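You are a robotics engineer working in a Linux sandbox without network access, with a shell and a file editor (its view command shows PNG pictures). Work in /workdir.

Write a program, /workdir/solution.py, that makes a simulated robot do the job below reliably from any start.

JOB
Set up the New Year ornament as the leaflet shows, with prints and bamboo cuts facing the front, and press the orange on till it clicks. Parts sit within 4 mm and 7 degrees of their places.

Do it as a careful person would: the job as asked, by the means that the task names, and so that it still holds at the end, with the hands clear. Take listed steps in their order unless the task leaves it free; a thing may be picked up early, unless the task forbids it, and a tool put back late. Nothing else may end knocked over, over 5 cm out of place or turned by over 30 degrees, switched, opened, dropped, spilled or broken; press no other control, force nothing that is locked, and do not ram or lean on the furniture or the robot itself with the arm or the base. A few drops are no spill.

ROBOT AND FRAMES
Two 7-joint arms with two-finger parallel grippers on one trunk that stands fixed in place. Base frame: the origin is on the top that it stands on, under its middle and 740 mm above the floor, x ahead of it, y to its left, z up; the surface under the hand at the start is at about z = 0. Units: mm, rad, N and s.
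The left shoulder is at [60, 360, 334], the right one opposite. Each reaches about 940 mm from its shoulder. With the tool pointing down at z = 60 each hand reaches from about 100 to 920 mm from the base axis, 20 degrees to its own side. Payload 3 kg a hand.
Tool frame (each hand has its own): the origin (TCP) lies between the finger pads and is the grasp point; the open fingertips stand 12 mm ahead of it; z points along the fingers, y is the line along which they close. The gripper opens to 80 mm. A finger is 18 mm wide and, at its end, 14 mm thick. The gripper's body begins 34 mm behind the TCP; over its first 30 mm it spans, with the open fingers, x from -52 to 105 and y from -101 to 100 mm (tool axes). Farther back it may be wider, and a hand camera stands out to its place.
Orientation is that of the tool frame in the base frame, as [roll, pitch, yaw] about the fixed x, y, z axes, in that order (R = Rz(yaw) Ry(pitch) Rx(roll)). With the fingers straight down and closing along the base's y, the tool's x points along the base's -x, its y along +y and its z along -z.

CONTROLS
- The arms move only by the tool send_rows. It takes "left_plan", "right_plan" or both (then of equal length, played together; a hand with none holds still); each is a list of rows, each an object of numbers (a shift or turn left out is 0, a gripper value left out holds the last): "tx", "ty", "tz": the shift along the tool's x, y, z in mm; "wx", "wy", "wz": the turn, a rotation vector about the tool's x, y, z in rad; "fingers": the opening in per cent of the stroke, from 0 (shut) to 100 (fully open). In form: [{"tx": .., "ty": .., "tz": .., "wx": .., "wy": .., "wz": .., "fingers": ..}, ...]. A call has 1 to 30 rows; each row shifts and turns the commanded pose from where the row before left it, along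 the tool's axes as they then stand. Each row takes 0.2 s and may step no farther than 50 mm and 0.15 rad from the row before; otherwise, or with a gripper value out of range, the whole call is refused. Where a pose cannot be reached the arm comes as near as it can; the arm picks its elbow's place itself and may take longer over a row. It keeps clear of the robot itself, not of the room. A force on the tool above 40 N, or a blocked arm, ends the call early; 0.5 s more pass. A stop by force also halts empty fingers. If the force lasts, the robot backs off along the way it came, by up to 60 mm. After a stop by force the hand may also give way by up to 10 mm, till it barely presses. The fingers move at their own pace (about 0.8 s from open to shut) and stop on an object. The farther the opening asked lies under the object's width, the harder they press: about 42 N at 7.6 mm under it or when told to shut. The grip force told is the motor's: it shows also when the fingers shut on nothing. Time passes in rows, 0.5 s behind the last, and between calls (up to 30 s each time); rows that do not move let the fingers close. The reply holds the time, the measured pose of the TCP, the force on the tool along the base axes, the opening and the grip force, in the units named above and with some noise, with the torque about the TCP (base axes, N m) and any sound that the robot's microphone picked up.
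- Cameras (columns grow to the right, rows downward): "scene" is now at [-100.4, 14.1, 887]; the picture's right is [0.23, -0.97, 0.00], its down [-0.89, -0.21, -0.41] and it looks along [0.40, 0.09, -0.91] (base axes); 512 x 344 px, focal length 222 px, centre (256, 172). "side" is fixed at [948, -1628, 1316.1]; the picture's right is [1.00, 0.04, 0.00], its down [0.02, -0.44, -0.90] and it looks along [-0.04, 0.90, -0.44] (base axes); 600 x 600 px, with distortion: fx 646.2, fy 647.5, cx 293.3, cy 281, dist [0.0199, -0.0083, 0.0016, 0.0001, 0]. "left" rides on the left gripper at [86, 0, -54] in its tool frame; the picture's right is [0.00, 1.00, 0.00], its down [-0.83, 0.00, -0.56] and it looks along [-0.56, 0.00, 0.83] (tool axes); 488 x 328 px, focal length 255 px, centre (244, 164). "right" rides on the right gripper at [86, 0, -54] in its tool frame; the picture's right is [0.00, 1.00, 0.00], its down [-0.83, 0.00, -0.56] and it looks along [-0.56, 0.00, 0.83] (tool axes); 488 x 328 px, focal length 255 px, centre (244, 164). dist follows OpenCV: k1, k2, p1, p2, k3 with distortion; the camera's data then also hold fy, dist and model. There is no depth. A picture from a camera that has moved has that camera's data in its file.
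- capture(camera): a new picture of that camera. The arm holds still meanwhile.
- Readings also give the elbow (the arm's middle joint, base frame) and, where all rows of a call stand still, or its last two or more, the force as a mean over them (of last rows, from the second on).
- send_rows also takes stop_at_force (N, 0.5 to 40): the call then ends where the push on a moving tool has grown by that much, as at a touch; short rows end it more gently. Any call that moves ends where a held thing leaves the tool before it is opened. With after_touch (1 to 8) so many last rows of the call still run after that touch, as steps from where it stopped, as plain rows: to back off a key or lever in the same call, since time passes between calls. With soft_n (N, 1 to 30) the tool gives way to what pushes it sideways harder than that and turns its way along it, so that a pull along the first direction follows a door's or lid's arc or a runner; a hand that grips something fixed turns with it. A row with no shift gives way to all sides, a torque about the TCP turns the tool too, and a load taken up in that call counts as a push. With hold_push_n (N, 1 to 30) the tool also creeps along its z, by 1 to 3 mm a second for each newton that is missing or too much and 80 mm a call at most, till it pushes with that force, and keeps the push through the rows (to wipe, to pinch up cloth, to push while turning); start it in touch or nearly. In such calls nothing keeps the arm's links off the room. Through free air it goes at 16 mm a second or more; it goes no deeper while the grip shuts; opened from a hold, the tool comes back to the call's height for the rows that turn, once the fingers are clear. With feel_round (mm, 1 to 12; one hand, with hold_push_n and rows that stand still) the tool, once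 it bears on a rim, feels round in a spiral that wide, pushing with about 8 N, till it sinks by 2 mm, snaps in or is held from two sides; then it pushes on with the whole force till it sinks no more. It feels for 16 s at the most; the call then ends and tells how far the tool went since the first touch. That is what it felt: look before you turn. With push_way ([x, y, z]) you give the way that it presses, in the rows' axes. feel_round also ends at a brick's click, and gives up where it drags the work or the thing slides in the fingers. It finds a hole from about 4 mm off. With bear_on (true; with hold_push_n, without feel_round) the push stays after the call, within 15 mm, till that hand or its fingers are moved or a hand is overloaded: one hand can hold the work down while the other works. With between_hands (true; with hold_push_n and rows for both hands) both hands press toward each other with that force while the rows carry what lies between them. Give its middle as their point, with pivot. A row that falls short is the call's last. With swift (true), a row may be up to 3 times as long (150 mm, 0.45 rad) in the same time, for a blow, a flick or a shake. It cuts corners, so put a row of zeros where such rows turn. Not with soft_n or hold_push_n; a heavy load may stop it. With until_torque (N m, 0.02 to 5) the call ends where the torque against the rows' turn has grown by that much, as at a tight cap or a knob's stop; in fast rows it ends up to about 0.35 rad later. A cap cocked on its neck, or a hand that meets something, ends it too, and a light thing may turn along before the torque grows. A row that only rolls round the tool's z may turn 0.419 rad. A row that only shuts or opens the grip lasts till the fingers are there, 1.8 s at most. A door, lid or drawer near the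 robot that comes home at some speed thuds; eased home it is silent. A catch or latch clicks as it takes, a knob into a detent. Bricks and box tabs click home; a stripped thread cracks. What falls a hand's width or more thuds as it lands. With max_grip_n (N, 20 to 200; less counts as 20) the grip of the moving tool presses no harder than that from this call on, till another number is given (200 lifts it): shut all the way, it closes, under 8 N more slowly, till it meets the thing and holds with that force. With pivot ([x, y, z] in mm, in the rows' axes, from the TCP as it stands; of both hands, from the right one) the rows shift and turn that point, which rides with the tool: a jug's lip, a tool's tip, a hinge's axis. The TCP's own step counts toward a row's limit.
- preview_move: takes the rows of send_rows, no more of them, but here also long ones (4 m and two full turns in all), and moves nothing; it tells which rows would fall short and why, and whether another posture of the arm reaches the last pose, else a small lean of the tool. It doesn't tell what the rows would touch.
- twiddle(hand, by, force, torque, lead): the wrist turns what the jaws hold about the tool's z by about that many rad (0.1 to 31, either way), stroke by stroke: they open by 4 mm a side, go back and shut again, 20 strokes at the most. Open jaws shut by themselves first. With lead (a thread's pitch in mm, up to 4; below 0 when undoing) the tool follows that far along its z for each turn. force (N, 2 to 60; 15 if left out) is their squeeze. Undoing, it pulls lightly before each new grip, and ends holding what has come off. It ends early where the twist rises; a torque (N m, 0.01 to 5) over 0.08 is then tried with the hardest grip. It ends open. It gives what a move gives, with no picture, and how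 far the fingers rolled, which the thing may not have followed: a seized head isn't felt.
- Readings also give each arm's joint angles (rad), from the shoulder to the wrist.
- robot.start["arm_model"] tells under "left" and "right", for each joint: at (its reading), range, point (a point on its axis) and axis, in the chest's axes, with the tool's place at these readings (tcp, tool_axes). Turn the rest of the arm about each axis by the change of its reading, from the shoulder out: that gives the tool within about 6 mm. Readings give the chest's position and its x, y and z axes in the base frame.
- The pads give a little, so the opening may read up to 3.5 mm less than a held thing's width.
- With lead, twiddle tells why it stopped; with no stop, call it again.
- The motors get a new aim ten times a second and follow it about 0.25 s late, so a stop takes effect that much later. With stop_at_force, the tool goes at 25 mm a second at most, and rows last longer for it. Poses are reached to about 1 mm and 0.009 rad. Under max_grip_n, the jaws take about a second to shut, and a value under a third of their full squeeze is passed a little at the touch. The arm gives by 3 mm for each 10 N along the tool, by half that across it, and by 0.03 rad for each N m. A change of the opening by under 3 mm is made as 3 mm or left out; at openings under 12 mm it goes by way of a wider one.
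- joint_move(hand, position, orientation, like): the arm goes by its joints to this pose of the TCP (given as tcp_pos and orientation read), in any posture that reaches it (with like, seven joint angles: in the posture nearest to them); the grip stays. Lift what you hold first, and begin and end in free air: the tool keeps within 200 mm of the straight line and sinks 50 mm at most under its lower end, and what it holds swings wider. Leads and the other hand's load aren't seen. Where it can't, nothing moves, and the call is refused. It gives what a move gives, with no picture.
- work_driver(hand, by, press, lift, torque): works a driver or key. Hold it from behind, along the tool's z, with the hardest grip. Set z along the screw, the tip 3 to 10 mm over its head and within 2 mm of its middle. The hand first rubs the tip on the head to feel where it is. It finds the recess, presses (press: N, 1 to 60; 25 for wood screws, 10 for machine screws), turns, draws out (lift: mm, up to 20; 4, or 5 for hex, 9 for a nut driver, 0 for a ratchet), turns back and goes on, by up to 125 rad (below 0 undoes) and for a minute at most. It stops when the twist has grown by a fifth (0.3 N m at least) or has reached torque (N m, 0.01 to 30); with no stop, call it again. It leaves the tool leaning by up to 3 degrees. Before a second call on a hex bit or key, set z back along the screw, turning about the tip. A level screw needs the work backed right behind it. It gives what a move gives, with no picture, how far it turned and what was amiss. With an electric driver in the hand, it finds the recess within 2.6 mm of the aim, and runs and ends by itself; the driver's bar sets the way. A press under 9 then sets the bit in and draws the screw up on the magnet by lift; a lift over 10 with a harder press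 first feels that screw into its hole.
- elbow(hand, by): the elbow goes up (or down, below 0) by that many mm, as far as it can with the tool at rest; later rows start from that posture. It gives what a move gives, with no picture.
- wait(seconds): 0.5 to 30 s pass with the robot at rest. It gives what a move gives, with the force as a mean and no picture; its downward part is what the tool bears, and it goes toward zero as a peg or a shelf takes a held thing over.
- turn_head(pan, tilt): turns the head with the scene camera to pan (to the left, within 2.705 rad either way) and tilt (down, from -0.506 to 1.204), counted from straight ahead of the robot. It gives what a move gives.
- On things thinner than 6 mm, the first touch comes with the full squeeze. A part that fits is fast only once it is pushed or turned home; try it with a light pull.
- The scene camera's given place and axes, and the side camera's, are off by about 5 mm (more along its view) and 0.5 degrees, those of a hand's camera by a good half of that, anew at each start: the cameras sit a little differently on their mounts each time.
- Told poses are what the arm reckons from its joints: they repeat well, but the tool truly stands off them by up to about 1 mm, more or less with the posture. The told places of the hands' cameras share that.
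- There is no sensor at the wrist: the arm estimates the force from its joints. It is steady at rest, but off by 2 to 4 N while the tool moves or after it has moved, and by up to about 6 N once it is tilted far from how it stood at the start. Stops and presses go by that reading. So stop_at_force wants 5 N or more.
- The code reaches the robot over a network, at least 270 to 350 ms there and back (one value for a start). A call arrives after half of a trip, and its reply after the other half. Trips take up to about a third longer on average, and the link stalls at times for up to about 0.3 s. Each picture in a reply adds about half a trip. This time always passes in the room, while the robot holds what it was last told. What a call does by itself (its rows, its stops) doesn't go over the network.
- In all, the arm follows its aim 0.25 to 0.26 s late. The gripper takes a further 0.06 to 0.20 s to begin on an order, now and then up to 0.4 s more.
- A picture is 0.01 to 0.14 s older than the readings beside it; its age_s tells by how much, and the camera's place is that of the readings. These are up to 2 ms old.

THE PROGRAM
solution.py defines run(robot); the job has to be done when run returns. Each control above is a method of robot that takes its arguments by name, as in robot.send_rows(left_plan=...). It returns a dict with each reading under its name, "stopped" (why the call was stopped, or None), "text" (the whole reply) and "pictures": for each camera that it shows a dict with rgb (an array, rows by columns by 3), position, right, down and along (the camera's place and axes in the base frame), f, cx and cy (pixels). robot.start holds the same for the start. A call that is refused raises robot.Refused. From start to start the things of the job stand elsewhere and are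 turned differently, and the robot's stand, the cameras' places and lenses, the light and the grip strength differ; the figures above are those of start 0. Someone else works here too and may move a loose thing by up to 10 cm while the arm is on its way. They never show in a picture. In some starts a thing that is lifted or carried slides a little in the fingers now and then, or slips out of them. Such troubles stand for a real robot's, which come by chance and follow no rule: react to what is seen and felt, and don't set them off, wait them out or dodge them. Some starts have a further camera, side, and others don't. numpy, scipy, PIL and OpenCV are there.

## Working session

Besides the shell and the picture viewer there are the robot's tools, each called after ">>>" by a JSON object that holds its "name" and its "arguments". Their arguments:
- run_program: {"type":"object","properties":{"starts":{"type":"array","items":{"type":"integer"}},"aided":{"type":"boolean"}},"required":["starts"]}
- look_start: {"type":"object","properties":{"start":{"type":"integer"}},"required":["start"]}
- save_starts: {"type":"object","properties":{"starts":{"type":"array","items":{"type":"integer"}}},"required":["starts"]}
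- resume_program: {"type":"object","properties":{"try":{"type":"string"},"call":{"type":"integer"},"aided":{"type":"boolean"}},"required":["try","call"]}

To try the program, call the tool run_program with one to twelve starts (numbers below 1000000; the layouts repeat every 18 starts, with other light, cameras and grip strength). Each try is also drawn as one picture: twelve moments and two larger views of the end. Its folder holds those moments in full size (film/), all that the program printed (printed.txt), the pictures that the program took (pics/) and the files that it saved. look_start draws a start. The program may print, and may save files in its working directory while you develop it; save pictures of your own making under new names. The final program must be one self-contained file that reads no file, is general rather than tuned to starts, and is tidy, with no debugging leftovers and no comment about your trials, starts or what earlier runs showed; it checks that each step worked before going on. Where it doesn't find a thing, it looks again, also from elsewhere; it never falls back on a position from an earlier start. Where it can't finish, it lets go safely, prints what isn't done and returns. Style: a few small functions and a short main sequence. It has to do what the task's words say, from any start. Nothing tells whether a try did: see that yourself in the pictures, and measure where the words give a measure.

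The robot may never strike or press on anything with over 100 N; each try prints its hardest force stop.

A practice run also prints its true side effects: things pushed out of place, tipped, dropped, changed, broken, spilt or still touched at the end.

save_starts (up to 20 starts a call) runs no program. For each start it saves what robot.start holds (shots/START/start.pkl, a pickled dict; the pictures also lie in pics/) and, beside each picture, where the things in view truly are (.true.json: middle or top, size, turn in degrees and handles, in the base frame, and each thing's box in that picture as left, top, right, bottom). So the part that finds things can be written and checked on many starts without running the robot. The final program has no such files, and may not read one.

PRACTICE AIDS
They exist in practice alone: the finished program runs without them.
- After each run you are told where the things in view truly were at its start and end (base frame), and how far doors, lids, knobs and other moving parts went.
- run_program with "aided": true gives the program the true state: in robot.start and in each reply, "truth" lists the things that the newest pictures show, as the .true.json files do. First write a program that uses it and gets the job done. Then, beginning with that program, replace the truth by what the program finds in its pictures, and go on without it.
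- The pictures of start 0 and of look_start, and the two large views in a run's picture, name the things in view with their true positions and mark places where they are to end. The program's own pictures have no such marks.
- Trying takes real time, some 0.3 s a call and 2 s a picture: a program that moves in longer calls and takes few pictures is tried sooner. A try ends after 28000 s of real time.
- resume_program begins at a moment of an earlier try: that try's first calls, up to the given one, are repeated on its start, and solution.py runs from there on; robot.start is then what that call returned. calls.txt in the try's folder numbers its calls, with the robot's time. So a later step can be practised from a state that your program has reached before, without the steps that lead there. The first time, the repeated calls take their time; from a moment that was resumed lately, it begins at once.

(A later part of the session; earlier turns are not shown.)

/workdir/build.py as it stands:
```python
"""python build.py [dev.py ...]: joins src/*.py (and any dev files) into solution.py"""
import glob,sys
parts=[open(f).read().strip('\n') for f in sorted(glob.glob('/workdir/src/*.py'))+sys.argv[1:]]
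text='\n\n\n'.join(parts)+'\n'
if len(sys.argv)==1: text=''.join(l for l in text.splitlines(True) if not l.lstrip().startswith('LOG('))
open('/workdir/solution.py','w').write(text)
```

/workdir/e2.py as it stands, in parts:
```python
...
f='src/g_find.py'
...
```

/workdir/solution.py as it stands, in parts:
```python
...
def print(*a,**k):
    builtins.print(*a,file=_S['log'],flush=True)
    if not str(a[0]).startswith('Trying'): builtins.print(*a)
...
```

>>> {"name": "resume_program", "arguments": {"try": "043_start201", "call": 542}}

```text
start 201: the program ran to its end; ended at 1274 s after 145 calls; force stops 0; side effects: none; picture: runs/046_start201/film.png
truly, at the start (base frame, mm): lacquer board middle [419.0, 36.0, 16.0], turned 2.0 degrees; offering stand foot middle [341.0, 309.0, 22.0], turned 145.0 degrees; offering tray middle [328.0, 468.0, 15.0], turned -136.0 degrees; large mochi middle [307.0, 188.0, 17.0], turned 45.0 degrees; small mochi middle [110.0, 137.0, 15.0], turned 126.0 degrees; straw tub middle [237.0, -293.0, 17.0], turned 50.0 degrees; bamboo bundle middle [310.0, -105.0, 50.0], turned -63.0 degrees; straw tub middle [187.0, 113.0, 17.0], turned -147.0 degrees; bamboo bundle middle [282.0, -237.0, 50.0], turned -143.0 degrees; sake barrel middle [352.0, -226.0, 18.0], turned 109.0 degrees; gold screen middle [533.0, -197.0, 71.0], turned -73.0 degrees; red fan middle [461.0, -167.0, 61.0], turned -73.0 degrees; greeting plaque middle [493.0, -272.0, 41.0], turned -73.0 degrees; leaflet middle [701.0, 180.0, 133.0], turned -97.0 degrees; ornament holder middle [504.0, -206.0, 14.0], turned -73.0 degrees
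truly, at the end (base frame, mm): lacquer board middle [387.0, 47.0, 16.0], turned 2.0 degrees; offering stand foot middle [387.0, 48.0, 36.0], turned 92.0 degrees; offering tray middle [387.0, 47.0, 65.0], turned 2.0 degrees; large mochi middle [388.0, 42.0, 79.0], turned -82.0 degrees; small mochi middle [389.0, 42.0, 102.0], turned 54.0 degrees; straw tub middle [486.0, 69.0, 31.0], turned 8.0 degrees; bamboo bundle middle [285.0, 62.0, 69.0], turned 1.0 degrees; straw tub middle [285.0, 63.0, 31.0], turned 80.0 degrees; bamboo bundle middle [282.0, -237.0, 50.0], turned -143.0 degrees; sake barrel middle [352.0, -226.0, 18.0], turned 109.0 degrees; gold screen middle [383.0, 121.0, 77.0], turned 2.0 degrees; red fan middle [386.0, 85.0, 115.0], turned 2.0 degrees; greeting plaque middle [493.0, -272.0, 41.0], turned -73.0 degrees; toy orange middle [389.0, 42.0, 121.0], turned 105.0 degrees
room 50.0 [-0.2  0.9  1.5  2.4 -1.2  1.9 -0.2] [286.8  61.6 176.1]
every row is in reach
risen [286.8  61.6 176.1]
```

```bash
cd /workdir && cat $(ls -d runs/*_start201 | tail -1)/log.txt | grep -v guesses | cut -c1-150 | tail -40
```

```text
room 50.0 [-0.2  0.9  1.5  2.4 -1.2  1.9 -0.2] [286.8  61.6 176.1]
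every row is in reach
risen [286.8  61.6 176.1]
  1 c3 t13 bamboo set down at [360.1 280.2   0. ] tilt 0  miss   
    stopped: send_rows stopped in row 16 (l nd): the on the tool changed by as much as was asked; the 
        find bamboo 1.21 [  0.    0.    1.  360.5 285.3  -0. ] 
        examine bamboo 1.33 [  0.    0.    1.  360.6 285.8  -0. ] 
  2 c25 t65 bamboo found again  miss   
  3 c28 t72 bamboo study merit 1.34 r0.88/278 miss   
  4 c39 t88 bamboo study merit 1.36 l0.91/276 miss   
  5 c48 t105 bamboo take merit 1.28 l0.83/224 miss   
  6 c51 t107 bamboo take merit 1.30 l0.89/249 miss   
  7 c54 t111 bamboo take merit 0.93 l0.66/355 miss   
  8 c55 t113 bamboo gripped left 20.6 of 20.8 pitch 40 cost 9  miss   
  9 c63 t130 bamboo watch merit 1.13 l0.85/193 miss [  1.1 100.9   0.5   0.3]  slip [ 0. -0. -0.  0.  0.  0.]
 10 c70 t147 bamboo watch merit 1.20 l0.92/221 r0.97/37 miss [ 0.8 48.9  0.6  0.5]  slip [-0.  -0.   0.   0.  -0.1  0. ]
 11 c74 t156 bamboo watch merit 1.19 l0.90/216 r1.00/13 miss [ 0.4 33.1  0.6  0.6]  slip [-0.1 -0.   0.1 -0.  -0.1  0. ]
 12 c76 t167 bamboo inserted [-3.5 -1.3 -3. ]  miss   
 13 c79 t172 bamboo watch merit 1.22 l0.96/216 r0.64/11 miss [1.  1.1 0.2 0.3]  slip [-0.1 -0.   0.1 -0.  -0.2  0. ]
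 14 c85 t180 bamboo verify merit 1.30 l0.95/197 r0.79/132 miss [ 0.9 -0.3  0.2  0.8]  
 15 c97 t198 bamboo take merit 1.43 r0.98/274 miss   
 16 c100 t201 bamboo take merit 1.45 r1.00/301 miss   
 17 c103 t206 bamboo take merit 0.96 r0.88/410 miss   
 18 c104 t209 bamboo gripped right 19.2 of 20.3 pitch 50 cost 12  miss   
 19 c110 t222 bamboo watch merit 0.82 r0.80/316 miss [  1.4 101.2   0.8   0.6]  slip [ 0. -0.  0.  0.  0.  0.]
 20 c118 t241 bamboo watch merit 0.78 r0.78/289 l0.92/119 miss [ 0.6 48.3  0.1  0.2]  slip [-0.1 -0.   0.   0.  -0.   0. ]
 21 c122 t249 bamboo watch merit 0.79 r0.82/321 l0.89/112 miss [ 0.8 33.4  0.   0.3]  slip [-0.1 -0.  -0.  -0.  -0.1 -0. ]
 22 c124 t259 bamboo inserted [-0.8  0.  -0.8]  miss   
 23 c127 t263 bamboo watch merit 0.82 r0.89/320 l0.87/78 miss [0.4 0.8 0.  0.3]  slip [-0.2 -0.  -0.  -0.  -0.1 -0. ]
 24 c133 t271 bamboo verify merit 1.37 r0.98/300 l0.93/118 miss [1.  0.1 0.3 1.5]  
```

```bash
cd /workdir && python build.py && grep -c LOG solution.py; awk 'length>120' solution.py | wc -l; wc -l solution.py; cp solution.py old/solution_047.py; rm -rf old/src_047; cp -r src old/src_047; python -c "import solution; print('ok')"; head -40 solution.py; grep -n -i -E "open\(|pickle|truth|start [0-9]|debug" solution.py
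```

```text
0
0
2076 solution.py
ok
"""Sets up the New Year ornament.

Every thing is known as a small mesh. The hands' cameras find the meshes by colour and fit them by their
edges. One hand carries a part while the other hand's camera watches it go into its place.
Lengths are in mm and angles in rad; a pose is a 4 x 4 matrix, and the front of a thing is its -y.
"""
import collections
import copy
import functools
import itertools
import operator

import cv2
import numpy as np
from scipy.spatial import ConvexHull
from scipy.spatial.transform import Rotation

DEG = np.pi / 180
X, Y, Z = np.eye(3)
DICE = np.random.default_rng(0)


class Trouble(Exception):
    """A step did not work out."""


class NoWay(Trouble):
    """An arm cannot get there."""


class Lost(Trouble):
    """A thing has to be looked for again."""

    def __init__(self, thing):
        super().__init__(f'the {thing.name} is not where it was')
        thing.lost = True


# ---------------------------------------------------------------- poses
```

>>> {"name": "run_program", "arguments": {"starts": [212,213,214,215,216,217,218,219,220,221,222,223]}}

```text
start 212: the program ran to its end; ended at 1760 s after 894 calls; force stops 0; side effects: none; picture: runs/047_start212/film.png
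truly, at the start (base frame, mm): lacquer board middle [357.0, -121.0, 16.0], turned 8.0 degrees; offering stand foot middle [200.0, 58.0, 22.0], turned 104.0 degrees; offering tray middle [418.0, 266.0, 15.0], turned -113.0 degrees; large mochi middle [511.0, 97.0, 17.0], turned -157.0 degrees; small mochi middle [249.0, 212.0, 15.0], turned 32.0 degrees; straw tub middle [203.0, -354.0, 17.0], turned 108.0 degrees; bamboo bundle middle [300.0, -344.0, 50.0], turned -29.0 degrees; straw tub middle [260.0, -544.0, 17.0], turned -3.0 degrees; bamboo bundle middle [275.0, -409.0, 50.0], turned -140.0 degrees; sake barrel middle [182.0, -544.0, 18.0], turned 143.0 degrees; gold screen middle [488.0, -381.0, 71.0], turned -98.0 degrees; red fan middle [436.0, -323.0, 61.0], turned -98.0 degrees; greeting plaque middle [420.0, -432.0, 41.0], turned -98.0 degrees; leaflet middle [702.0, 88.0, 133.0], turned -89.0 degrees; ornament holder middle [458.0, -377.0, 14.0], turned -98.0 degrees
truly, at the end (base frame, mm): lacquer board middle [357.0, -121.0, 16.0], turned 8.0 degrees; offering stand foot middle [357.0, -121.0, 36.0], turned 7.0 degrees; offering tray middle [358.0, -121.0, 65.0], turned 7.0 degrees; large mochi middle [358.0, -125.0, 79.0], turned 147.0 degrees; small mochi middle [358.0, -124.0, 102.0], turned 123.0 degrees; straw tub middle [454.0, -90.0, 31.0], turned 8.0 degrees; bamboo bundle middle [454.0, -91.0, 69.0], turned 8.0 degrees; straw tub middle [256.0, -117.0, 31.0], turned -98.0 degrees; bamboo bundle middle [257.0, -117.0, 69.0], turned 8.0 degrees; sake barrel middle [443.0, -160.0, 32.0], turned 8.0 degrees; gold screen middle [347.0, -52.0, 77.0], turned 8.0 degrees; red fan middle [353.0, -83.0, 115.0], turned 8.0 degrees; greeting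 plaque middle [285.0, -183.0, 47.0], turned 8.0 degrees; toy orange middle [358.0, -124.0, 121.0], turned -59.0 degrees
Trying again, as the tray is not where it was.
Trying again, as the tub is not where it was.
Trying again, as joint_move was refused: it found no way there; nothing moved.

start 213: the program ran to its end; ended at 1446 s after 764 calls; force stops 0; side effects: none; picture: runs/047_start213/film.png
truly, at the start (base frame, mm): lacquer board middle [320.0, 130.0, 16.0], turned -90.0 degrees; offering stand foot middle [259.0, 329.0, 22.0], turned -177.0 degrees; offering tray middle [307.0, 603.0, 15.0], turned 138.0 degrees; large mochi middle [466.0, 192.0, 17.0], turned -35.0 degrees; small mochi middle [463.0, 580.0, 15.0], turned -173.0 degrees; straw tub middle [230.0, -271.0, 17.0], turned 6.0 degrees; bamboo bundle middle [331.0, -82.0, 50.0], turned -88.0 degrees; straw tub middle [186.0, 132.0, 17.0], turned -46.0 degrees; bamboo bundle middle [397.0, -155.0, 50.0], turned -97.0 degrees; sake barrel middle [185.0, -11.0, 18.0], turned -171.0 degrees; gold screen middle [503.0, -168.0, 71.0], turned -91.0 degrees; red fan middle [444.0, -117.0, 61.0], turned -91.0 degrees; greeting plaque middle [442.0, -227.0, 41.0], turned -91.0 degrees; toy orange middle [381.0, 342.0, 12.0], turned -165.0 degrees; leaflet middle [634.0, 353.0, 133.0], turned -86.0 degrees; ornament holder middle [473.0, -167.0, 14.0], turned -91.0 degrees
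truly, at the end (base frame, mm): lacquer board middle [320.0, 130.0, 16.0], turned -90.0 degrees; offering stand foot middle [320.0, 130.0, 36.0], turned -90.0 degrees; offering tray middle [320.0, 130.0, 65.0], turned -90.0 degrees; large mochi middle [316.0, 131.0, 79.0], turned 141.0 degrees; small mochi middle [316.0, 131.0, 102.0], turned -56.0 degrees; straw tub middle [338.0, 30.0, 31.0], turned -146.0 degrees; bamboo bundle middle [337.0, 229.0, 69.0], turned -90.0 degrees; straw tub middle [338.0, 229.0, 31.0], turned -60.0 degrees; bamboo bundle middle [338.0, 30.0, 69.0], turned -91.0 degrees; sake barrel middle [270.0, 49.0, 32.0], turned -86.0 degrees; gold screen middle [390.0, 130.0, 77.0], turned -90.0 degrees; red fan middle [358.0, 130.0, 115.0], turned -90.0 degrees; greeting plaque middle [268.0, 210.0, 47.0], turned -90.0 degrees; toy orange middle [316.0, 131.0, 121.0], turned 102.0 degrees
Trying again, as the tray is not where it was.

start 214: the program ran to its end; ended at 1416 s after 784 calls; force stops 0; side effects: none; picture: runs/047_start214/film.png
truly, at the start (base frame, mm): lacquer board middle [414.0, 126.0, 16.0], turned 173.0 degrees; offering stand foot middle [282.0, 330.0, 22.0], turned -95.0 degrees; offering tray middle [207.0, 505.0, 15.0], turned 9.0 degrees; large mochi middle [391.0, 474.0, 17.0], turned -127.0 degrees; small mochi middle [155.0, 203.0, 15.0], turned 17.0 degrees; straw tub middle [261.0, -156.0, 17.0], turned 159.0 degrees; bamboo bundle middle [278.0, -7.0, 50.0], turned -66.0 degrees; straw tub middle [228.0, 186.0, 17.0], turned -143.0 degrees; bamboo bundle middle [300.0, -64.0, 50.0], turned -138.0 degrees; sake barrel middle [196.0, -37.0, 18.0], turned -100.0 degrees;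 gold screen middle [493.0, -176.0, 71.0], turned -102.0 degrees; red fan middle [445.0, -114.0, 61.0], turned -102.0 degrees; leaflet middle [695.0, 370.0, 133.0], turned -83.0 degrees; ornament holder middle [464.0, -170.0, 14.0], turned -102.0 degrees
truly, at the end (base frame, mm): lacquer board middle [414.0, 126.0, 16.0], turned 173.0 degrees; offering stand foot middle [414.0, 126.0, 36.0], turned -7.0 degrees; offering tray middle [414.0, 126.0, 65.0], turned 173.0 degrees; large mochi middle [414.0, 131.0, 79.0], turned -103.0 degrees; small mochi middle [413.0, 131.0, 102.0], turned 83.0 degrees; straw tub middle [313.0, 120.0, 31.0], turned -106.0 degrees; bamboo bundle middle [513.0, 96.0, 69.0], turned 174.0 degrees; straw tub middle [512.0, 96.0, 31.0], turned -49.0 degrees; bamboo bundle middle [314.0, 120.0, 69.0], turned 172.0 degrees; sake barrel middle [340.0, 185.0, 32.0], turned 173.0 degrees; gold screen middle [405.0, 53.0, 77.0], turned 173.0 degrees; red fan middle [409.0, 86.0, 115.0], turned 173.0 degrees; greeting plaque middle [500.0, 168.0, 47.0], turned 173.0 degrees; toy orange middle [413.0, 131.0, 121.0], turned 47.0 degrees
Trying again, as the tray is not where it was.
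Trying again, as the orange is not where it was.

start 215: the program ran to its end; ended at 1450 s after 775 calls; force stops 0; side effects: none; picture: runs/047_start215/film.png
truly, at the start (base frame, mm): lacquer board middle [353.0, 12.0, 16.0], turned -94.0 degrees; offering stand foot middle [540.0, -51.0, 22.0], turned -125.0 degrees; offering tray middle [501.0, 324.0, 15.0], turned 105.0 degrees; large mochi middle [139.0, 168.0, 17.0], turned -64.0 degrees; small mochi middle [521.0, 53.0, 15.0], turned -51.0 degrees; straw tub middle [273.0, -323.0, 17.0], turned -2.0 degrees; bamboo bundle middle [244.0, -257.0, 50.0], turned -41.0 degrees; straw tub middle [231.0, -416.0, 17.0], turned 146.0 degrees; bamboo bundle middle [414.0, -345.0, 50.0], turned -103.0 degrees; gold screen middle [565.0, -241.0, 71.0], turned -80.0 degrees; red fan middle [497.0, -202.0, 61.0], turned -80.0 degrees; greeting plaque middle [516.0, -310.0, 41.0], turned -80.0 degrees; toy orange middle [371.0, 318.0, 12.0], turned -45.0 degrees; leaflet middle [710.0, 145.0, 133.0], turned -93.0 degrees; ornament holder middle [535.0, -246.0, 14.0], turned -80.0 degrees
truly, at the end (base frame, mm): lacquer board middle [353.0, 12.0, 16.0], turned -94.0 degrees; offering stand foot middle [353.0, 13.0, 36.0], turned 176.0 degrees; offering tray middle [353.0, 13.0, 65.0], turned -94.0 degrees; large mochi middle [348.0, 14.0, 79.0], turned -109.0 degrees; small mochi middle [348.0, 15.0, 102.0], turned 105.0 degrees; straw tub middle [378.0, 110.0, 31.0], turned 38.0 degrees; bamboo bundle middle [363.0, -90.0, 69.0], turned -94.0 degrees; bamboo bundle middle [378.0, 110.0, 69.0], turned -94.0 degrees; sake barrel middle [297.0, -64.0, 32.0], turned -93.0 degrees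; gold screen middle [426.0, 6.0, 77.0], turned -94.0 degrees; red fan middle [390.0, 11.0, 115.0], turned -94.0 degrees; greeting plaque middle [306.0, 95.0, 47.0], turned -94.0 degrees; toy orange middle [348.0, 15.0, 121.0], turned -146.0 degrees
Trying again, as the barrel is not where it was.

start 216: the program ran to its end; ended at 2985 s after 1088 calls; force stops 0; side effects: none; picture: runs/047_start216/film.png
truly, at the start (base frame, mm): lacquer board middle [237.0, 103.0, 16.0], turned 134.0 degrees; offering stand foot middle [373.0, 465.0, 22.0], turned -117.0 degrees; offering tray middle [219.0, 346.0, 15.0], turned 119.0 degrees; large mochi middle [464.0, 295.0, 17.0], turned -24.0 degrees; small mochi middle [248.0, 544.0, 15.0], turned -31.0 degrees; straw tub middle [586.0, -82.0, 17.0], turned -31.0 degrees; bamboo bundle middle [274.0, -147.0, 50.0], turned -79.0 degrees; straw tub middle [298.0, -339.0, 17.0], turned -119.0 degrees; bamboo bundle middle [233.0, -220.0, 50.0], turned -162.0 degrees; sake barrel middle [577.0, -204.0, 18.0], turned 145.0 degrees; gold screen middle [486.0, -228.0, 71.0], turned -87.0 degrees; red fan middle [423.0, -181.0, 61.0], turned -87.0 degrees; greeting plaque middle [429.0, -291.0, 41.0], turned -87.0 degrees; toy orange middle [440.0, 376.0, 12.0], turned -154.0 degrees; leaflet middle [677.0, 204.0, 133.0], turned -102.0 degrees; ornament holder middle [456.0, -230.0, 14.0], turned -87.0 degrees
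truly, at the end (base frame, mm): lacquer board middle [259.0, 85.0, 16.0], turned 109.0 degrees; offering stand foot middle [259.0, 85.0, 36.0], turned 20.0 degrees; offering tray middle [260.0, 86.0, 65.0], turned 110.0 degrees; large mochi middle [265.0, 88.0, 79.0], turned -16.0 degrees; small mochi middle [264.0, 88.0, 102.0], turned -117.0 degrees; straw tub middle [276.0, -15.0, 31.0], turned -7.0 degrees; bamboo bundle middle [276.0, -15.0, 69.0], turned 109.0 degrees; straw tub middle [209.0, 173.0, 31.0], turned -30.0 degrees; bamboo bundle middle [208.0, 174.0, 69.0], turned 108.0 degrees; sake barrel middle [671.0, 2.0, 19.0], turned 162.0 degrees; gold screen middle [193.0, 62.0, 77.0], turned 110.0 degrees; red fan middle [224.0, 73.0, 115.0], turned 110.0 degrees; greeting plaque middle [429.0, -291.0, 41.0], turned -87.0 degrees; toy orange middle [264.0, 88.0, 121.0], turned -9.0 degrees
Trying again, as the left arm was stopped (left hand): the arm was blocked (arm near the other arm); the commanded pose is now the measured one.
Trying another view, as the left arm has no clear way.
Trying again, as the barrel is not where it was.
Trying again, as the barrel is nowhere to be seen.
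Trying again, as the barrel is nowhere to be seen.
Not done, as no hand has room for the barrel: barrel, plaque

start 217: the program ran to its end; ended at 1570 s after 842 calls; force stops 0; side effects: none; picture: runs/047_start217/film.png
truly, at the start (base frame, mm): lacquer board middle [345.0, 164.0, 16.0], turned -99.0 degrees; offering stand foot middle [505.0, 140.0, 22.0], turned -22.0 degrees; offering tray middle [225.0, 422.0, 15.0], turned 59.0 degrees; large mochi middle [559.0, 248.0, 17.0], turned 92.0 degrees; small mochi middle [474.0, 515.0, 15.0], turned 101.0 degrees; straw tub middle [166.0, 18.0, 17.0], turned -146.0 degrees; bamboo bundle middle [294.0, -84.0, 50.0], turned -80.0 degrees; straw tub middle [187.0, -103.0, 17.0], turned -59.0 degrees; bamboo bundle middle [368.0, -160.0, 50.0], turned -124.0 degrees; sake barrel middle [251.0, -38.0, 18.0], turned 94.0 degrees; gold screen middle [559.0, -174.0, 71.0], turned -75.0 degrees; red fan middle [488.0, -142.0, 61.0], turned -75.0 degrees; greeting plaque middle [517.0, -248.0, 41.0], turned -75.0 degrees; toy orange middle [412.0, 354.0, 12.0], turned -52.0 degrees; ornament holder middle [530.0, -182.0, 14.0], turned -75.0 degrees; leaflet middle [718.0, 320.0, 133.0], turned -89.0 degrees
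truly, at the end (base frame, mm): lacquer board middle [345.0, 164.0, 16.0], turned -99.0 degrees; offering stand foot middle [346.0, 164.0, 36.0], turned 81.0 degrees; offering tray middle [346.0, 164.0, 65.0], turned -99.0 degrees; large mochi middle [342.0, 165.0, 79.0], turned 78.0 degrees; small mochi middle [343.0, 165.0, 102.0], turned -151.0 degrees; straw tub middle [380.0, 260.0, 31.0], turned -97.0 degrees; bamboo bundle middle [379.0, 259.0, 69.0], turned -100.0 degrees; straw tub middle [347.0, 62.0, 31.0], turned -48.0 degrees; bamboo bundle middle [347.0, 62.0, 69.0], turned -99.0 degrees; sake barrel middle [283.0, 93.0, 32.0], turned -97.0 degrees; gold screen middle [414.0, 153.0, 77.0], turned -99.0 degrees; red fan middle [387.0, 158.0, 115.0], turned -99.0 degrees; greeting plaque middle [307.0, 251.0, 47.0], turned -99.0 degrees; toy orange middle [343.0, 165.0, 121.0], turned -103.0 degrees
Trying again, as the foot is not where it was.

start 218: the program ran to its end; ended at 1345 s after 642 calls; force stops 0; side effects: none; picture: runs/047_start218/film.png
truly, at the start (base frame, mm): lacquer board middle [421.0, -51.0, 16.0], turned -84.0 degrees; offering stand foot middle [236.0, -64.0, 22.0], turned -5.0 degrees; offering tray middle [116.0, 150.0, 15.0], turned -7.0 degrees; large mochi middle [452.0, 185.0, 17.0], turned -74.0 degrees; straw tub middle [136.0, -43.0, 17.0], turned -42.0 degrees; bamboo bundle middle [252.0, -367.0, 50.0], turned -58.0 degrees; straw tub middle [346.0, -317.0, 17.0], turned -119.0 degrees; bamboo bundle middle [350.0, -401.0, 50.0], turned -155.0 degrees; sake barrel middle [215.0, -213.0, 18.0], turned 167.0 degrees; gold screen middle [506.0, -455.0, 71.0], turned -76.0 degrees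; red fan middle [436.0, -421.0, 61.0], turned -76.0 degrees; greeting plaque middle [462.0, -528.0, 41.0], turned -76.0 degrees; leaflet middle [675.0, -51.0, 133.0], turned -103.0 degrees; ornament holder middle [477.0, -462.0, 14.0], turned -76.0 degrees
truly, at the end (base frame, mm): lacquer board middle [421.0, -51.0, 16.0], turned -84.0 degrees; offering stand foot middle [421.0, -51.0, 36.0], turned 5.0 degrees; offering tray middle [421.0, -51.0, 65.0], turned -85.0 degrees; large mochi middle [416.0, -52.0, 79.0], turned -141.0 degrees; small mochi middle [415.0, -51.0, 102.0], turned 56.0 degrees; straw tub middle [136.0, -43.0, 17.0], turned -42.0 degrees; bamboo bundle middle [252.0, -367.0, 50.0], turned -58.0 degrees; straw tub middle [346.0, -317.0, 17.0], turned -119.0 degrees; bamboo bundle middle [350.0, -401.0, 50.0], turned -155.0 degrees; sake barrel middle [215.0, -213.0, 18.0], turned 167.0 degrees; gold screen middle [494.0, -43.0, 77.0], turned -84.0 degrees; red fan middle [459.0, -48.0, 115.0], turned -85.0 degrees; greeting plaque middle [462.0, -528.0, 41.0], turned -76.0 degrees; toy orange middle [514.0, 38.0, 12.0], turned 68.0 degrees
Trying again, as the orange is not where it was.
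Trying again, as no hand has room for the orange.
Trying again, as no hand has room for the orange.
Trying again, as no hand has room for the orange.
Trying again, as no hand has room for the orange.
Trying again, as no hand has room for the orange.
Trying again, as no hand has room for the orange.
Trying again, as no hand has room for the orange.
Trying again, as no hand has room for the orange.
Trying again, as no hand has room for the orange.
Trying again, as no hand has room for the orange.
Trying again, as no hand has room for the orange.
Trying again, as no hand has room for the orange.
Not done, as no hand has room for the orange: orange, tub, tub, bamboo, bamboo, barrel, plaque

start 219: the program ran to its end; ended at 1251 s after 704 calls; force stops 0; side effects: none; picture: runs/047_start219/film.png
truly, at the start (base frame, mm): lacquer board middle [419.0, 36.0, 16.0], turned 2.0 degrees; offering stand foot middle [341.0, 309.0, 22.0], turned 145.0 degrees; offering tray middle [328.0, 468.0, 15.0], turned -136.0 degrees; large mochi middle [307.0, 188.0, 17.0], turned 45.0 degrees; small mochi middle [110.0, 137.0, 15.0], turned 126.0 degrees; straw tub middle [237.0, -293.0, 17.0], turned 50.0 degrees; bamboo bundle middle [310.0, -105.0, 50.0], turned -63.0 degrees; straw tub middle [187.0, 113.0, 17.0], turned -147.0 degrees; bamboo bundle middle [282.0, -237.0, 50.0], turned -143.0 degrees; sake barrel middle [352.0, -226.0, 18.0], turned 109.0 degrees; gold screen middle [533.0, -197.0, 71.0], turned -73.0 degrees; red fan middle [461.0, -167.0, 61.0], turned -73.0 degrees; greeting plaque middle [493.0, -272.0, 41.0], turned -73.0 degrees; ornament holder middle [504.0, -206.0, 14.0], turned -73.0 degrees; leaflet middle [701.0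, 180.0, 133.0], turned -97.0 degrees
truly, at the end (base frame, mm): lacquer board middle [398.0, 48.0, 16.0], turned 2.0 degrees; offering stand foot middle [399.0, 48.0, 36.0], turned 92.0 degrees; offering tray middle [399.0, 49.0, 65.0], turned 2.0 degrees; large mochi middle [399.0, 45.0, 79.0], turned 136.0 degrees; small mochi middle [399.0, 45.0, 102.0], turned 17.0 degrees; straw tub middle [498.0, 69.0, 31.0], turned 9.0 degrees; bamboo bundle middle [499.0, 69.0, 69.0], turned 1.0 degrees; straw tub middle [298.0, 62.0, 31.0], turned 81.0 degrees; bamboo bundle middle [298.0, 62.0, 69.0], turned 2.0 degrees; sake barrel middle [480.0, 0.0, 32.0], turned 2.0 degrees; gold screen middle [396.0, 121.0, 77.0], turned 2.0 degrees; red fan middle [397.0, 87.0, 115.0], turned 2.0 degrees; greeting plaque middle [320.0, -7.0, 47.0], turned 2.0 degrees; toy orange middle [399.0, 45.0, 121.0], turned 68.0 degrees

start 220: the program ran to its end; ended at 2122 s after 1197 calls; force stops 0; side effects: none; picture: runs/047_start220/film.png
truly, at the start (base frame, mm): lacquer board middle [353.0, 9.0, 16.0], turned -87.0 degrees; offering stand foot middle [506.0, 79.0, 22.0], turned -170.0 degrees; offering tray middle [195.0, 221.0, 15.0], turned 91.0 degrees; large mochi middle [372.0, 398.0, 17.0], turned 150.0 degrees; bamboo bundle middle [330.0, -241.0, 50.0], turned -43.0 degrees; straw tub middle [233.0, -364.0, 17.0], turned 155.0 degrees; bamboo bundle middle [446.0, -254.0, 50.0], turned -94.0 degrees; sake barrel middle [392.0, -361.0, 18.0], turned -64.0 degrees; gold screen middle [579.0, -315.0, 71.0], turned -78.0 degrees; red fan middle [510.0, -279.0, 61.0], turned -78.0 degrees; greeting plaque middle [533.0, -387.0, 41.0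], turned -78.0 degrees; toy orange middle [445.0, 335.0, 12.0], turned -91.0 degrees; leaflet middle [671.0, 174.0, 133.0], turned -87.0 degrees; ornament holder middle [550.0, -322.0, 14.0], turned -78.0 degrees
truly, at the end (base frame, mm): lacquer board middle [358.0, 10.0, 16.0], turned -88.0 degrees; offering stand foot middle [358.0, 10.0, 36.0], turned -88.0 degrees; offering tray middle [359.0, 10.0, 65.0], turned -88.0 degrees; large mochi middle [354.0, 9.0, 79.0], turned 63.0 degrees; small mochi middle [355.0, 9.0, 102.0], turned -9.0 degrees; straw tub middle [373.0, 110.0, 31.0], turned -166.0 degrees; bamboo bundle middle [380.0, -88.0, 69.0], turned -88.0 degrees; straw tub middle [380.0, -88.0, 31.0], turned 5.0 degrees; bamboo bundle middle [373.0, 109.0, 69.0], turned -89.0 degrees; sake barrel middle [311.0, -72.0, 32.0], turned -87.0 degrees; gold screen middle [431.0, 13.0, 77.0], turned -88.0 degrees; red fan middle [396.0, 11.0, 115.0], turned -88.0 degrees; greeting plaque middle [303.0, 88.0, 47.0], turned -88.0 degrees; toy orange middle [355.0, 9.0, 121.0], turned 71.0 degrees
Trying again, as the tray does not go into its place.
Trying again, as the hand has no room to set the tray there.
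Trying again, as the hand has no room to set the tray there.
Trying again, as the tray does not go into its place.
Trying again, as the hand has no room to set the tray there.
Trying again, as the hand has no room to set the tray there.
Trying again, as the tray is not where it was.
Trying again, as the tub is not where it was.

start 221: the program ran to its end; ended at 1485 s after 796 calls; force stops 0; side effects: none; picture: runs/047_start221/film.png
truly, at the start (base frame, mm): lacquer board middle [324.0, -8.0, 16.0], turned -176.0 degrees; offering stand foot middle [169.0, 168.0, 22.0], turned 64.0 degrees; offering tray middle [471.0, 459.0, 15.0], turned -174.0 degrees; large mochi middle [260.0, 241.0, 17.0], turned -11.0 degrees; small mochi middle [330.0, 474.0, 15.0], turned 23.0 degrees; straw tub middle [255.0, -370.0, 17.0], turned 30.0 degrees; bamboo bundle middle [299.0, -151.0, 50.0], turned -63.0 degrees; straw tub middle [258.0, -210.0, 17.0], turned 136.0 degrees; bamboo bundle middle [312.0, -245.0, 50.0], turned -164.0 degrees; sake barrel middle [75.0, -72.0, 18.0], turned -105.0 degrees; gold screen middle [479.0, -311.0, 71.0], turned -101.0 degrees; red fan middle [429.0, -251.0, 61.0], turned -101.0 degrees; greeting plaque middle [409.0, -359.0, 41.0], turned -101.0 degrees; toy orange middle [360.0, 172.0, 12.0], turned -106.0 degrees; leaflet middle [627.0, 109.0, 133.0], turned -93.0 degrees; ornament holder middle [450.0, -306.0, 14.0], turned -101.0 degrees
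truly, at the end (base frame, mm): lacquer board middle [324.0, -8.0, 16.0], turned -176.0 degrees; offering tray middle [325.0, -7.0, 65.0], turned -176.0 degrees; large mochi middle [324.0, -2.0, 79.0], turned -40.0 degrees; small mochi middle [324.0, -1.0, 102.0], turned -154.0 degrees; straw tub middle [226.0, -32.0, 31.0], turned 143.0 degrees; bamboo bundle middle [225.0, -32.0, 69.0], turned -175.0 degrees; straw tub middle [426.0, -19.0, 31.0], turned -125.0 degrees; bamboo bundle middle [426.0, -18.0, 69.0], turned -175.0 degrees; sake barrel middle [242.0, 36.0, 32.0], turned -175.0 degrees; gold screen middle [329.0, -78.0, 77.0], turned -176.0 degrees; red fan middle [327.0, -46.0, 115.0], turned -176.0 degrees; greeting plaque middle [401.0, 49.0, 47.0], turned -176.0 degrees; toy orange middle [324.0, -1.0, 121.0], turned 12.0 degrees
Trying again, as the orange is not where it was.

start 222: the program ran to its end; ended at 1416 s after 761 calls; force stops 0; side effects: none; picture: runs/047_start222/film.png
truly, at the start (base frame, mm): lacquer board middle [377.0, 174.0, 16.0], turned -86.0 degrees; offering stand foot middle [506.0, 522.0, 22.0], turned -122.0 degrees; offering tray middle [331.0, 576.0, 15.0], turned 15.0 degrees; large mochi middle [532.0, 59.0, 17.0], turned -12.0 degrees; small mochi middle [441.0, 656.0, 15.0], turned -106.0 degrees; straw tub middle [150.0, 169.0, 17.0], turned 74.0 degrees; bamboo bundle middle [279.0, -7.0, 50.0], turned -77.0 degrees; straw tub middle [214.0, 248.0, 17.0], turned 172.0 degrees; bamboo bundle middle [274.0, -56.0, 50.0], turned -151.0 degrees; sake barrel middle [539.0, -136.0, 18.0], turned 100.0 degrees; gold screen middle [469.0, -139.0, 71.0], turned -92.0 degrees; red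 fan middle [411.0, -86.0, 61.0], turned -92.0 degrees; greeting plaque middle [406.0, -196.0, 41.0], turned -92.0 degrees; toy orange middle [517.0, 339.0, 12.0], turned 47.0 degrees; leaflet middle [711.0, 379.0, 133.0], turned -92.0 degrees; ornament holder middle [439.0, -138.0, 14.0], turned -92.0 degrees
truly, at the end (base frame, mm): lacquer board middle [377.0, 174.0, 16.0], turned -86.0 degrees; offering stand foot middle [378.0, 174.0, 36.0], turned -176.0 degrees; offering tray middle [379.0, 174.0, 65.0], turned -86.0 degrees; large mochi middle [375.0, 174.0, 79.0], turned -16.0 degrees; small mochi middle [375.0, 175.0, 102.0], turned -14.0 degrees; straw tub middle [402.0, 76.0, 31.0], turned -34.0 degrees; bamboo bundle middle [389.0, 275.0, 69.0], turned -87.0 degrees; straw tub middle [389.0, 275.0, 31.0], turned 22.0 degrees; bamboo bundle middle [402.0, 77.0, 69.0], turned -86.0 degrees; sake barrel middle [333.0, 91.0, 32.0], turned -85.0 degrees; gold screen middle [447.0, 179.0, 77.0], turned -86.0 degrees; red fan middle [416.0, 177.0, 115.0], turned -86.0 degrees; greeting plaque middle [320.0, 251.0, 47.0], turned -87.0 degrees; toy orange middle [375.0, 175.0, 121.0], turned 171.0 degrees
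Trying again, as the large mochi is not where it was.
Trying again, as joint_move was refused: it found no way there; nothing moved.
Trying another view, as the right arm has no clear way.

start 223: the program ran to its end; ended at 1944 s after 979 calls; force stops 0; side effects: none; picture: runs/047_start223/film.png
truly, at the start (base frame, mm): lacquer board middle [166.0, 121.0, 16.0], turned -85.0 degrees; offering stand foot middle [466.0, 154.0, 22.0], turned -58.0 degrees; offering tray middle [214.0, 490.0, 15.0], turned 96.0 degrees; large mochi middle [446.0, 266.0, 17.0], turned -87.0 degrees; small mochi middle [335.0, 302.0, 15.0], turned 165.0 degrees; straw tub middle [62.0, -177.0, 17.0], turned 149.0 degrees; bamboo bundle middle [231.0, -65.0, 50.0], turned -49.0 degrees; straw tub middle [151.0, -222.0, 17.0], turned 111.0 degrees; bamboo bundle middle [251.0, -254.0, 50.0], turned -151.0 degrees; sake barrel middle [316.0, -51.0, 18.0], turned -114.0 degrees; gold screen middle [456.0, -226.0, 71.0], turned -73.0 degrees; red fan middle [384.0, -196.0, 61.0], turned -73.0 degrees; greeting plaque middle [417.0, -301.0, 41.0], turned -73.0 degrees; toy orange middle [293.0, 385.0, 12.0], turned -166.0 degrees; leaflet middle [653.0, 215.0, 133.0], turned -94.0 degrees; ornament holder middle [428.0, -235.0, 14.0], turned -73.0 degrees
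truly, at the end (base frame, mm): lacquer board middle [242.0, 81.0, 16.0], turned -96.0 degrees; offering stand foot middle [242.0, 81.0, 36.0], turned -96.0 degrees; offering tray middle [242.0, 81.0, 65.0], turned -97.0 degrees; large mochi middle [237.0, 82.0, 79.0], turned -75.0 degrees; small mochi middle [237.0, 82.0, 102.0], turned -19.0 degrees; straw tub middle [250.0, -21.0, 31.0], turned -18.0 degrees; bamboo bundle middle [271.0, 179.0, 69.0], turned -98.0 degrees; straw tub middle [271.0, 179.0, 31.0], turned 136.0 degrees; bamboo bundle middle [250.0, -21.0, 69.0], turned -96.0 degrees; sake barrel middle [184.0, 6.0, 32.0], turned -96.0 degrees; gold screen middle [312.0, 73.0, 77.0], turned -96.0 degrees; red fan middle [278.0, 77.0, 115.0], turned -97.0 degrees; greeting plaque middle [199.0, 166.0, 47.0], turned -96.0 degrees; toy orange middle [237.0, 82.0, 121.0], turned 90.0 degrees
Trying again, as the left hand fell short.
Trying again, as the barrel is not where it was.
```

>>> {"name": "save_starts", "arguments": {"starts": [216,218,220]}}

```text
shots/216: start.pkl, pics/000_scene.true.json, pics/000_right.true.json, pics/000_left.true.json, pics/000_side.true.json
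shots/218: start.pkl, pics/000_scene.true.json, pics/000_right.true.json, pics/000_left.true.json, pics/000_side.true.json
shots/220: start.pkl, pics/000_scene.true.json, pics/000_right.true.json, pics/000_left.true.json, pics/000_side.true.json
```

```bash
cd /workdir && python - <<'EOF'
import glob,cv2,numpy as np
rows=[]
for run,sel in (('047_start216',[-1,-2,-3,-4]),('047_start218',[-1,-2,-3,-4]),('043_start202',[-1,-2,-3,-4])):
    fs=sorted([(int(f.split('/')[-1].split('_')[0]),f) for f in glob.glob(f'runs/{run}/pics/*.png')]); r=[]
    if '202' in run: fs=[x for x in fs if x[0] in (451,454,487,496)]
    for k in sel:
        im=cv2.imread(fs[k][1]); cv2.putText(im,run[-3:]+' '+str(fs[k][0]),(3,14),0,.5,(255,0,255),2); r.append(im)
    rows.append(np.hstack(r))
cv2.imwrite('pics/cs.png',np.vstack(rows))
EOF
sed -n 40,102p src/a_base*; sed -n '/^def block/,$p' src/b_shape* | head -50; sed -n 50,102p src/e_arm*
```

```text
def frame(axes, origin):
    """Poses from rotation matrices and origins."""
    T = np.zeros(np.broadcast_shapes(np.shape(axes)[:-2], np.shape(origin)[:-1]) + (4, 4))
    T[..., :3, :3], T[..., :3, 3], T[..., 3, 3] = axes, origin, 1
    return T


def spin(axis, angle):
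    """Rotation matrices about a unit axis."""
    K, angle = np.cross(np.eye(3), axis), np.asarray(angle)[..., None, None]
    return np.eye(3) + np.sin(angle) * K + (1 - np.cos(angle)) * (K @ K)


def pose(shift=(0, 0, 0), turn=(0, 0, 0)):
    return frame(Rotation.from_rotvec(turn).as_matrix(), shift)


def flat(x=0, y=0, z=0, yaw=0):
    return frame(spin(Z, yaw), np.stack(np.broadcast_arrays(x, y, z), -1))


def inv(T):
    axes = np.swapaxes(T[..., :3, :3], -1, -2)
    return frame(axes, -(axes @ T[..., :3, 3:])[..., 0])


def apply(T, points):
    """The points (or one point) as carried by each pose."""
    if np.ndim(points) == 1:
        return T[..., :3, :3] @ points + T[..., :3, 3]
    return points @ np.swapaxes(T[..., :3, :3], -1, -2) + T[..., None, :3, 3]


def twist(T):
    """Shift and rotation vector of a pose."""
    return np.r_[T[:3, 3], Rotation.from_matrix(T[:3, :3]).as_rotvec()]


def apart(A, B):
    """Distance and angle between two poses."""
    return norm(twist(inv(A) @ B).reshape(2, 3))


def yaw_of(T):
    return np.arctan2(T[1, 0] - T[0, 1], T[0, 0] + T[1, 1])


def dot(a, b):
    return np.einsum('...k,...k->...', a, b)


def norm(v):
    return np.sqrt(dot(v, v))


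def unit(v):
    return v / np.maximum(norm(v), 1e-9)[..., None]


def grid(*values):
    """All combinations of the values, a row each."""
    return np.array(list(itertools.product(*values)), float)
def block(a, b, low, high, at=np.eye(4), corner=0, wall=1000):
    """Something to keep clear of: a box of half sizes a and b, perhaps with round corners or hollow."""
    return at @ flat(z=(low + high) / 2), np.array([a, b, (high - low) / 2]), corner, wall


def drum(r, low, high, at=np.eye(4)):
    return block(r, r, low, high, at, corner=r)


def clearance(spheres, blocks, floor=0, far=50):
    """Least distance of each set of balls from the blocks and a level floor, up to `far`."""
    centres, radii = spheres.reshape(-1, 4)[:, :3], spheres.reshape(-1, 4)[:, 3]
    least = np.minimum(centres[:, 2] - radii - floor, far)
    top = max([T[2, 3] + abs(T[2, :3]) @ half for T, half, _, _ in blocks] + [0])
    low = np.flatnonzero(centres[:, 2] - radii < far + top)
    for T, half, corner, wall in blocks:
        near = low[norm(centres[low] - T[:3, 3]) - radii[low] < norm(half) + far]
        x, y, z = (abs((centres[near] - T[:3, 3]) @ T[:3, :3]) - half + [corner, corner, 0]).T
        side = np.where((x > 0) & (y > 0), np.hypot(x, y), np.maximum(x, y)) - corner
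        side = np.maximum(side, -side - wall)
        distance = np.where((side > 0) & (z > 0), np.hypot(side, z), np.maximum(side, z))
        least[near] = np.minimum(least[near], distance - radii[near])
    return least.reshape(spheres.shape[:-1]).min(-1)

class Linkage:
    """The joints of one arm, with balls for its links."""

    def __init__(self, start, side):
        model = start['arm_model'][side]
        chest = frame(np.transpose(start['chest axes']), start['chest position'])
        self.at, (self.low, self.high) = np.array(model['at']), np.transpose(model['range'])
        self.whim = np.zeros(7)  # a liking for some postures, drawn anew so that a second try goes another way
        self.points, self.axes = apply(chest, np.array(model['point'])), unit(model['axis'] @ chest[:3, :3].T)
        self.tool_at = chest @ frame(Rotation.from_matrix(np.transpose(model['tool_axes'])).as_matrix(), model['tcp'])
        (shoulder, _, upper, elbow, wrist, _, flange), a = self.points, self.axes
        back, up = a[4] * np.sign(a[4] @ (elbow - wrist)), -self.tool_at[:3, 2]
        inward = -a[5] * np.sign(shoulder[1])
        self.link_balls = [
            (0, balls(66, [shoulder + 60 * a[1], shoulder - 60 * a[1]])),
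            (1, balls(62, np.linspace(shoulder, upper, 5)[1:4])),
            (2, balls(66, [elbow + 50 * a[3], elbow - 50 * a[3]])),
            (4, balls(60, [wrist + 340 * back, wrist + 280 * back, wrist + 220 * back])),
            (4, balls([42, 42, 55], [wrist + k * back + j * inward for k, j in ((150, 60), (80, 85), (0, 70))])),
            (5, balls(54, [wrist, flange + 75 * up, flange + 140 * up]))]

    def turn(self, joint, by):
        axes = spin(self.axes[joint], by)
        return frame(axes, self.points[joint] - axes @ self.points[joint])

    def forward(self, q):
        """The tool's pose and the links' balls for joint angles."""
        links = list(itertools.accumulate((self.turn(j, q[..., j] - self.at[j]) for j in range(7)), np.matmul))
        return links[6] @ self.tool_at, np.concatenate([carried(links[j], b) for j, b in self.link_balls], -2)

    @np.errstate(invalid='ignore')
    def postures(self, tools):
        """A fan of joint angles for each tool pose; NaN where one is out of range."""
        (shoulder, _, _, elbow, wrist, _, _), a = self.points, self.axes
        d7 = np.linspace(self.low[6] + 0.1, self.high[6] - 0.1, 48)[:, None, None] - self.at[6]
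        G = (tools @ inv(self.tool_at))[..., None, None, None, :, :] @ self.turn(6, -d7)
        u, v, span = wrist - elbow, shoulder - elbow, apply(inv(G), shoulder) - wrist
        d4 = swing(a[3], u, v) - np.arccos((u @ u + v @ v - dot(span, span)) / (2 * norm(u) * norm(v)))
        both = np.array([1, -1])
        d5, d6 = swing_twice(a[4], a[5], span, apply(self.turn(3, -d4), shoulder) - wrist, both[:, None])
        R = G[..., :3, :3] @ spin(a[5], -d6) @ spin(a[4], -d5) @ spin(a[3], -d4)
        d1, d2 = swing_twice(a[0], a[1], a[2], R @ a[2], both)
        d3 = swing(a[2], a[3], spin(a[1], -d2) @ spin(a[0], -d1) @ R @ a[3])
        q = np.stack(np.broadcast_arrays(d1, d2, d3, d4, d5, d6, d7), -1) + self.at
        q = ((q - self.low) % (2 * np.pi) + self.low).reshape(tools.shape[:-2] + (-1, 7))
        q[~((q > self.low + 0.05) & (q < self.high - 0.05)).all(-1)] = np.nan
        return q

    def strain(self, q):
        """How awkward a posture is."""
        room = np.minimum(q - self.low, self.high - q)
        return np.exp(-room / 0.2).sum(-1) * 2 + q ** 2 @ [0.03, 0, 0.12, 0, 0.06, 0, 0] + (q - self.at) @ self.whim
```

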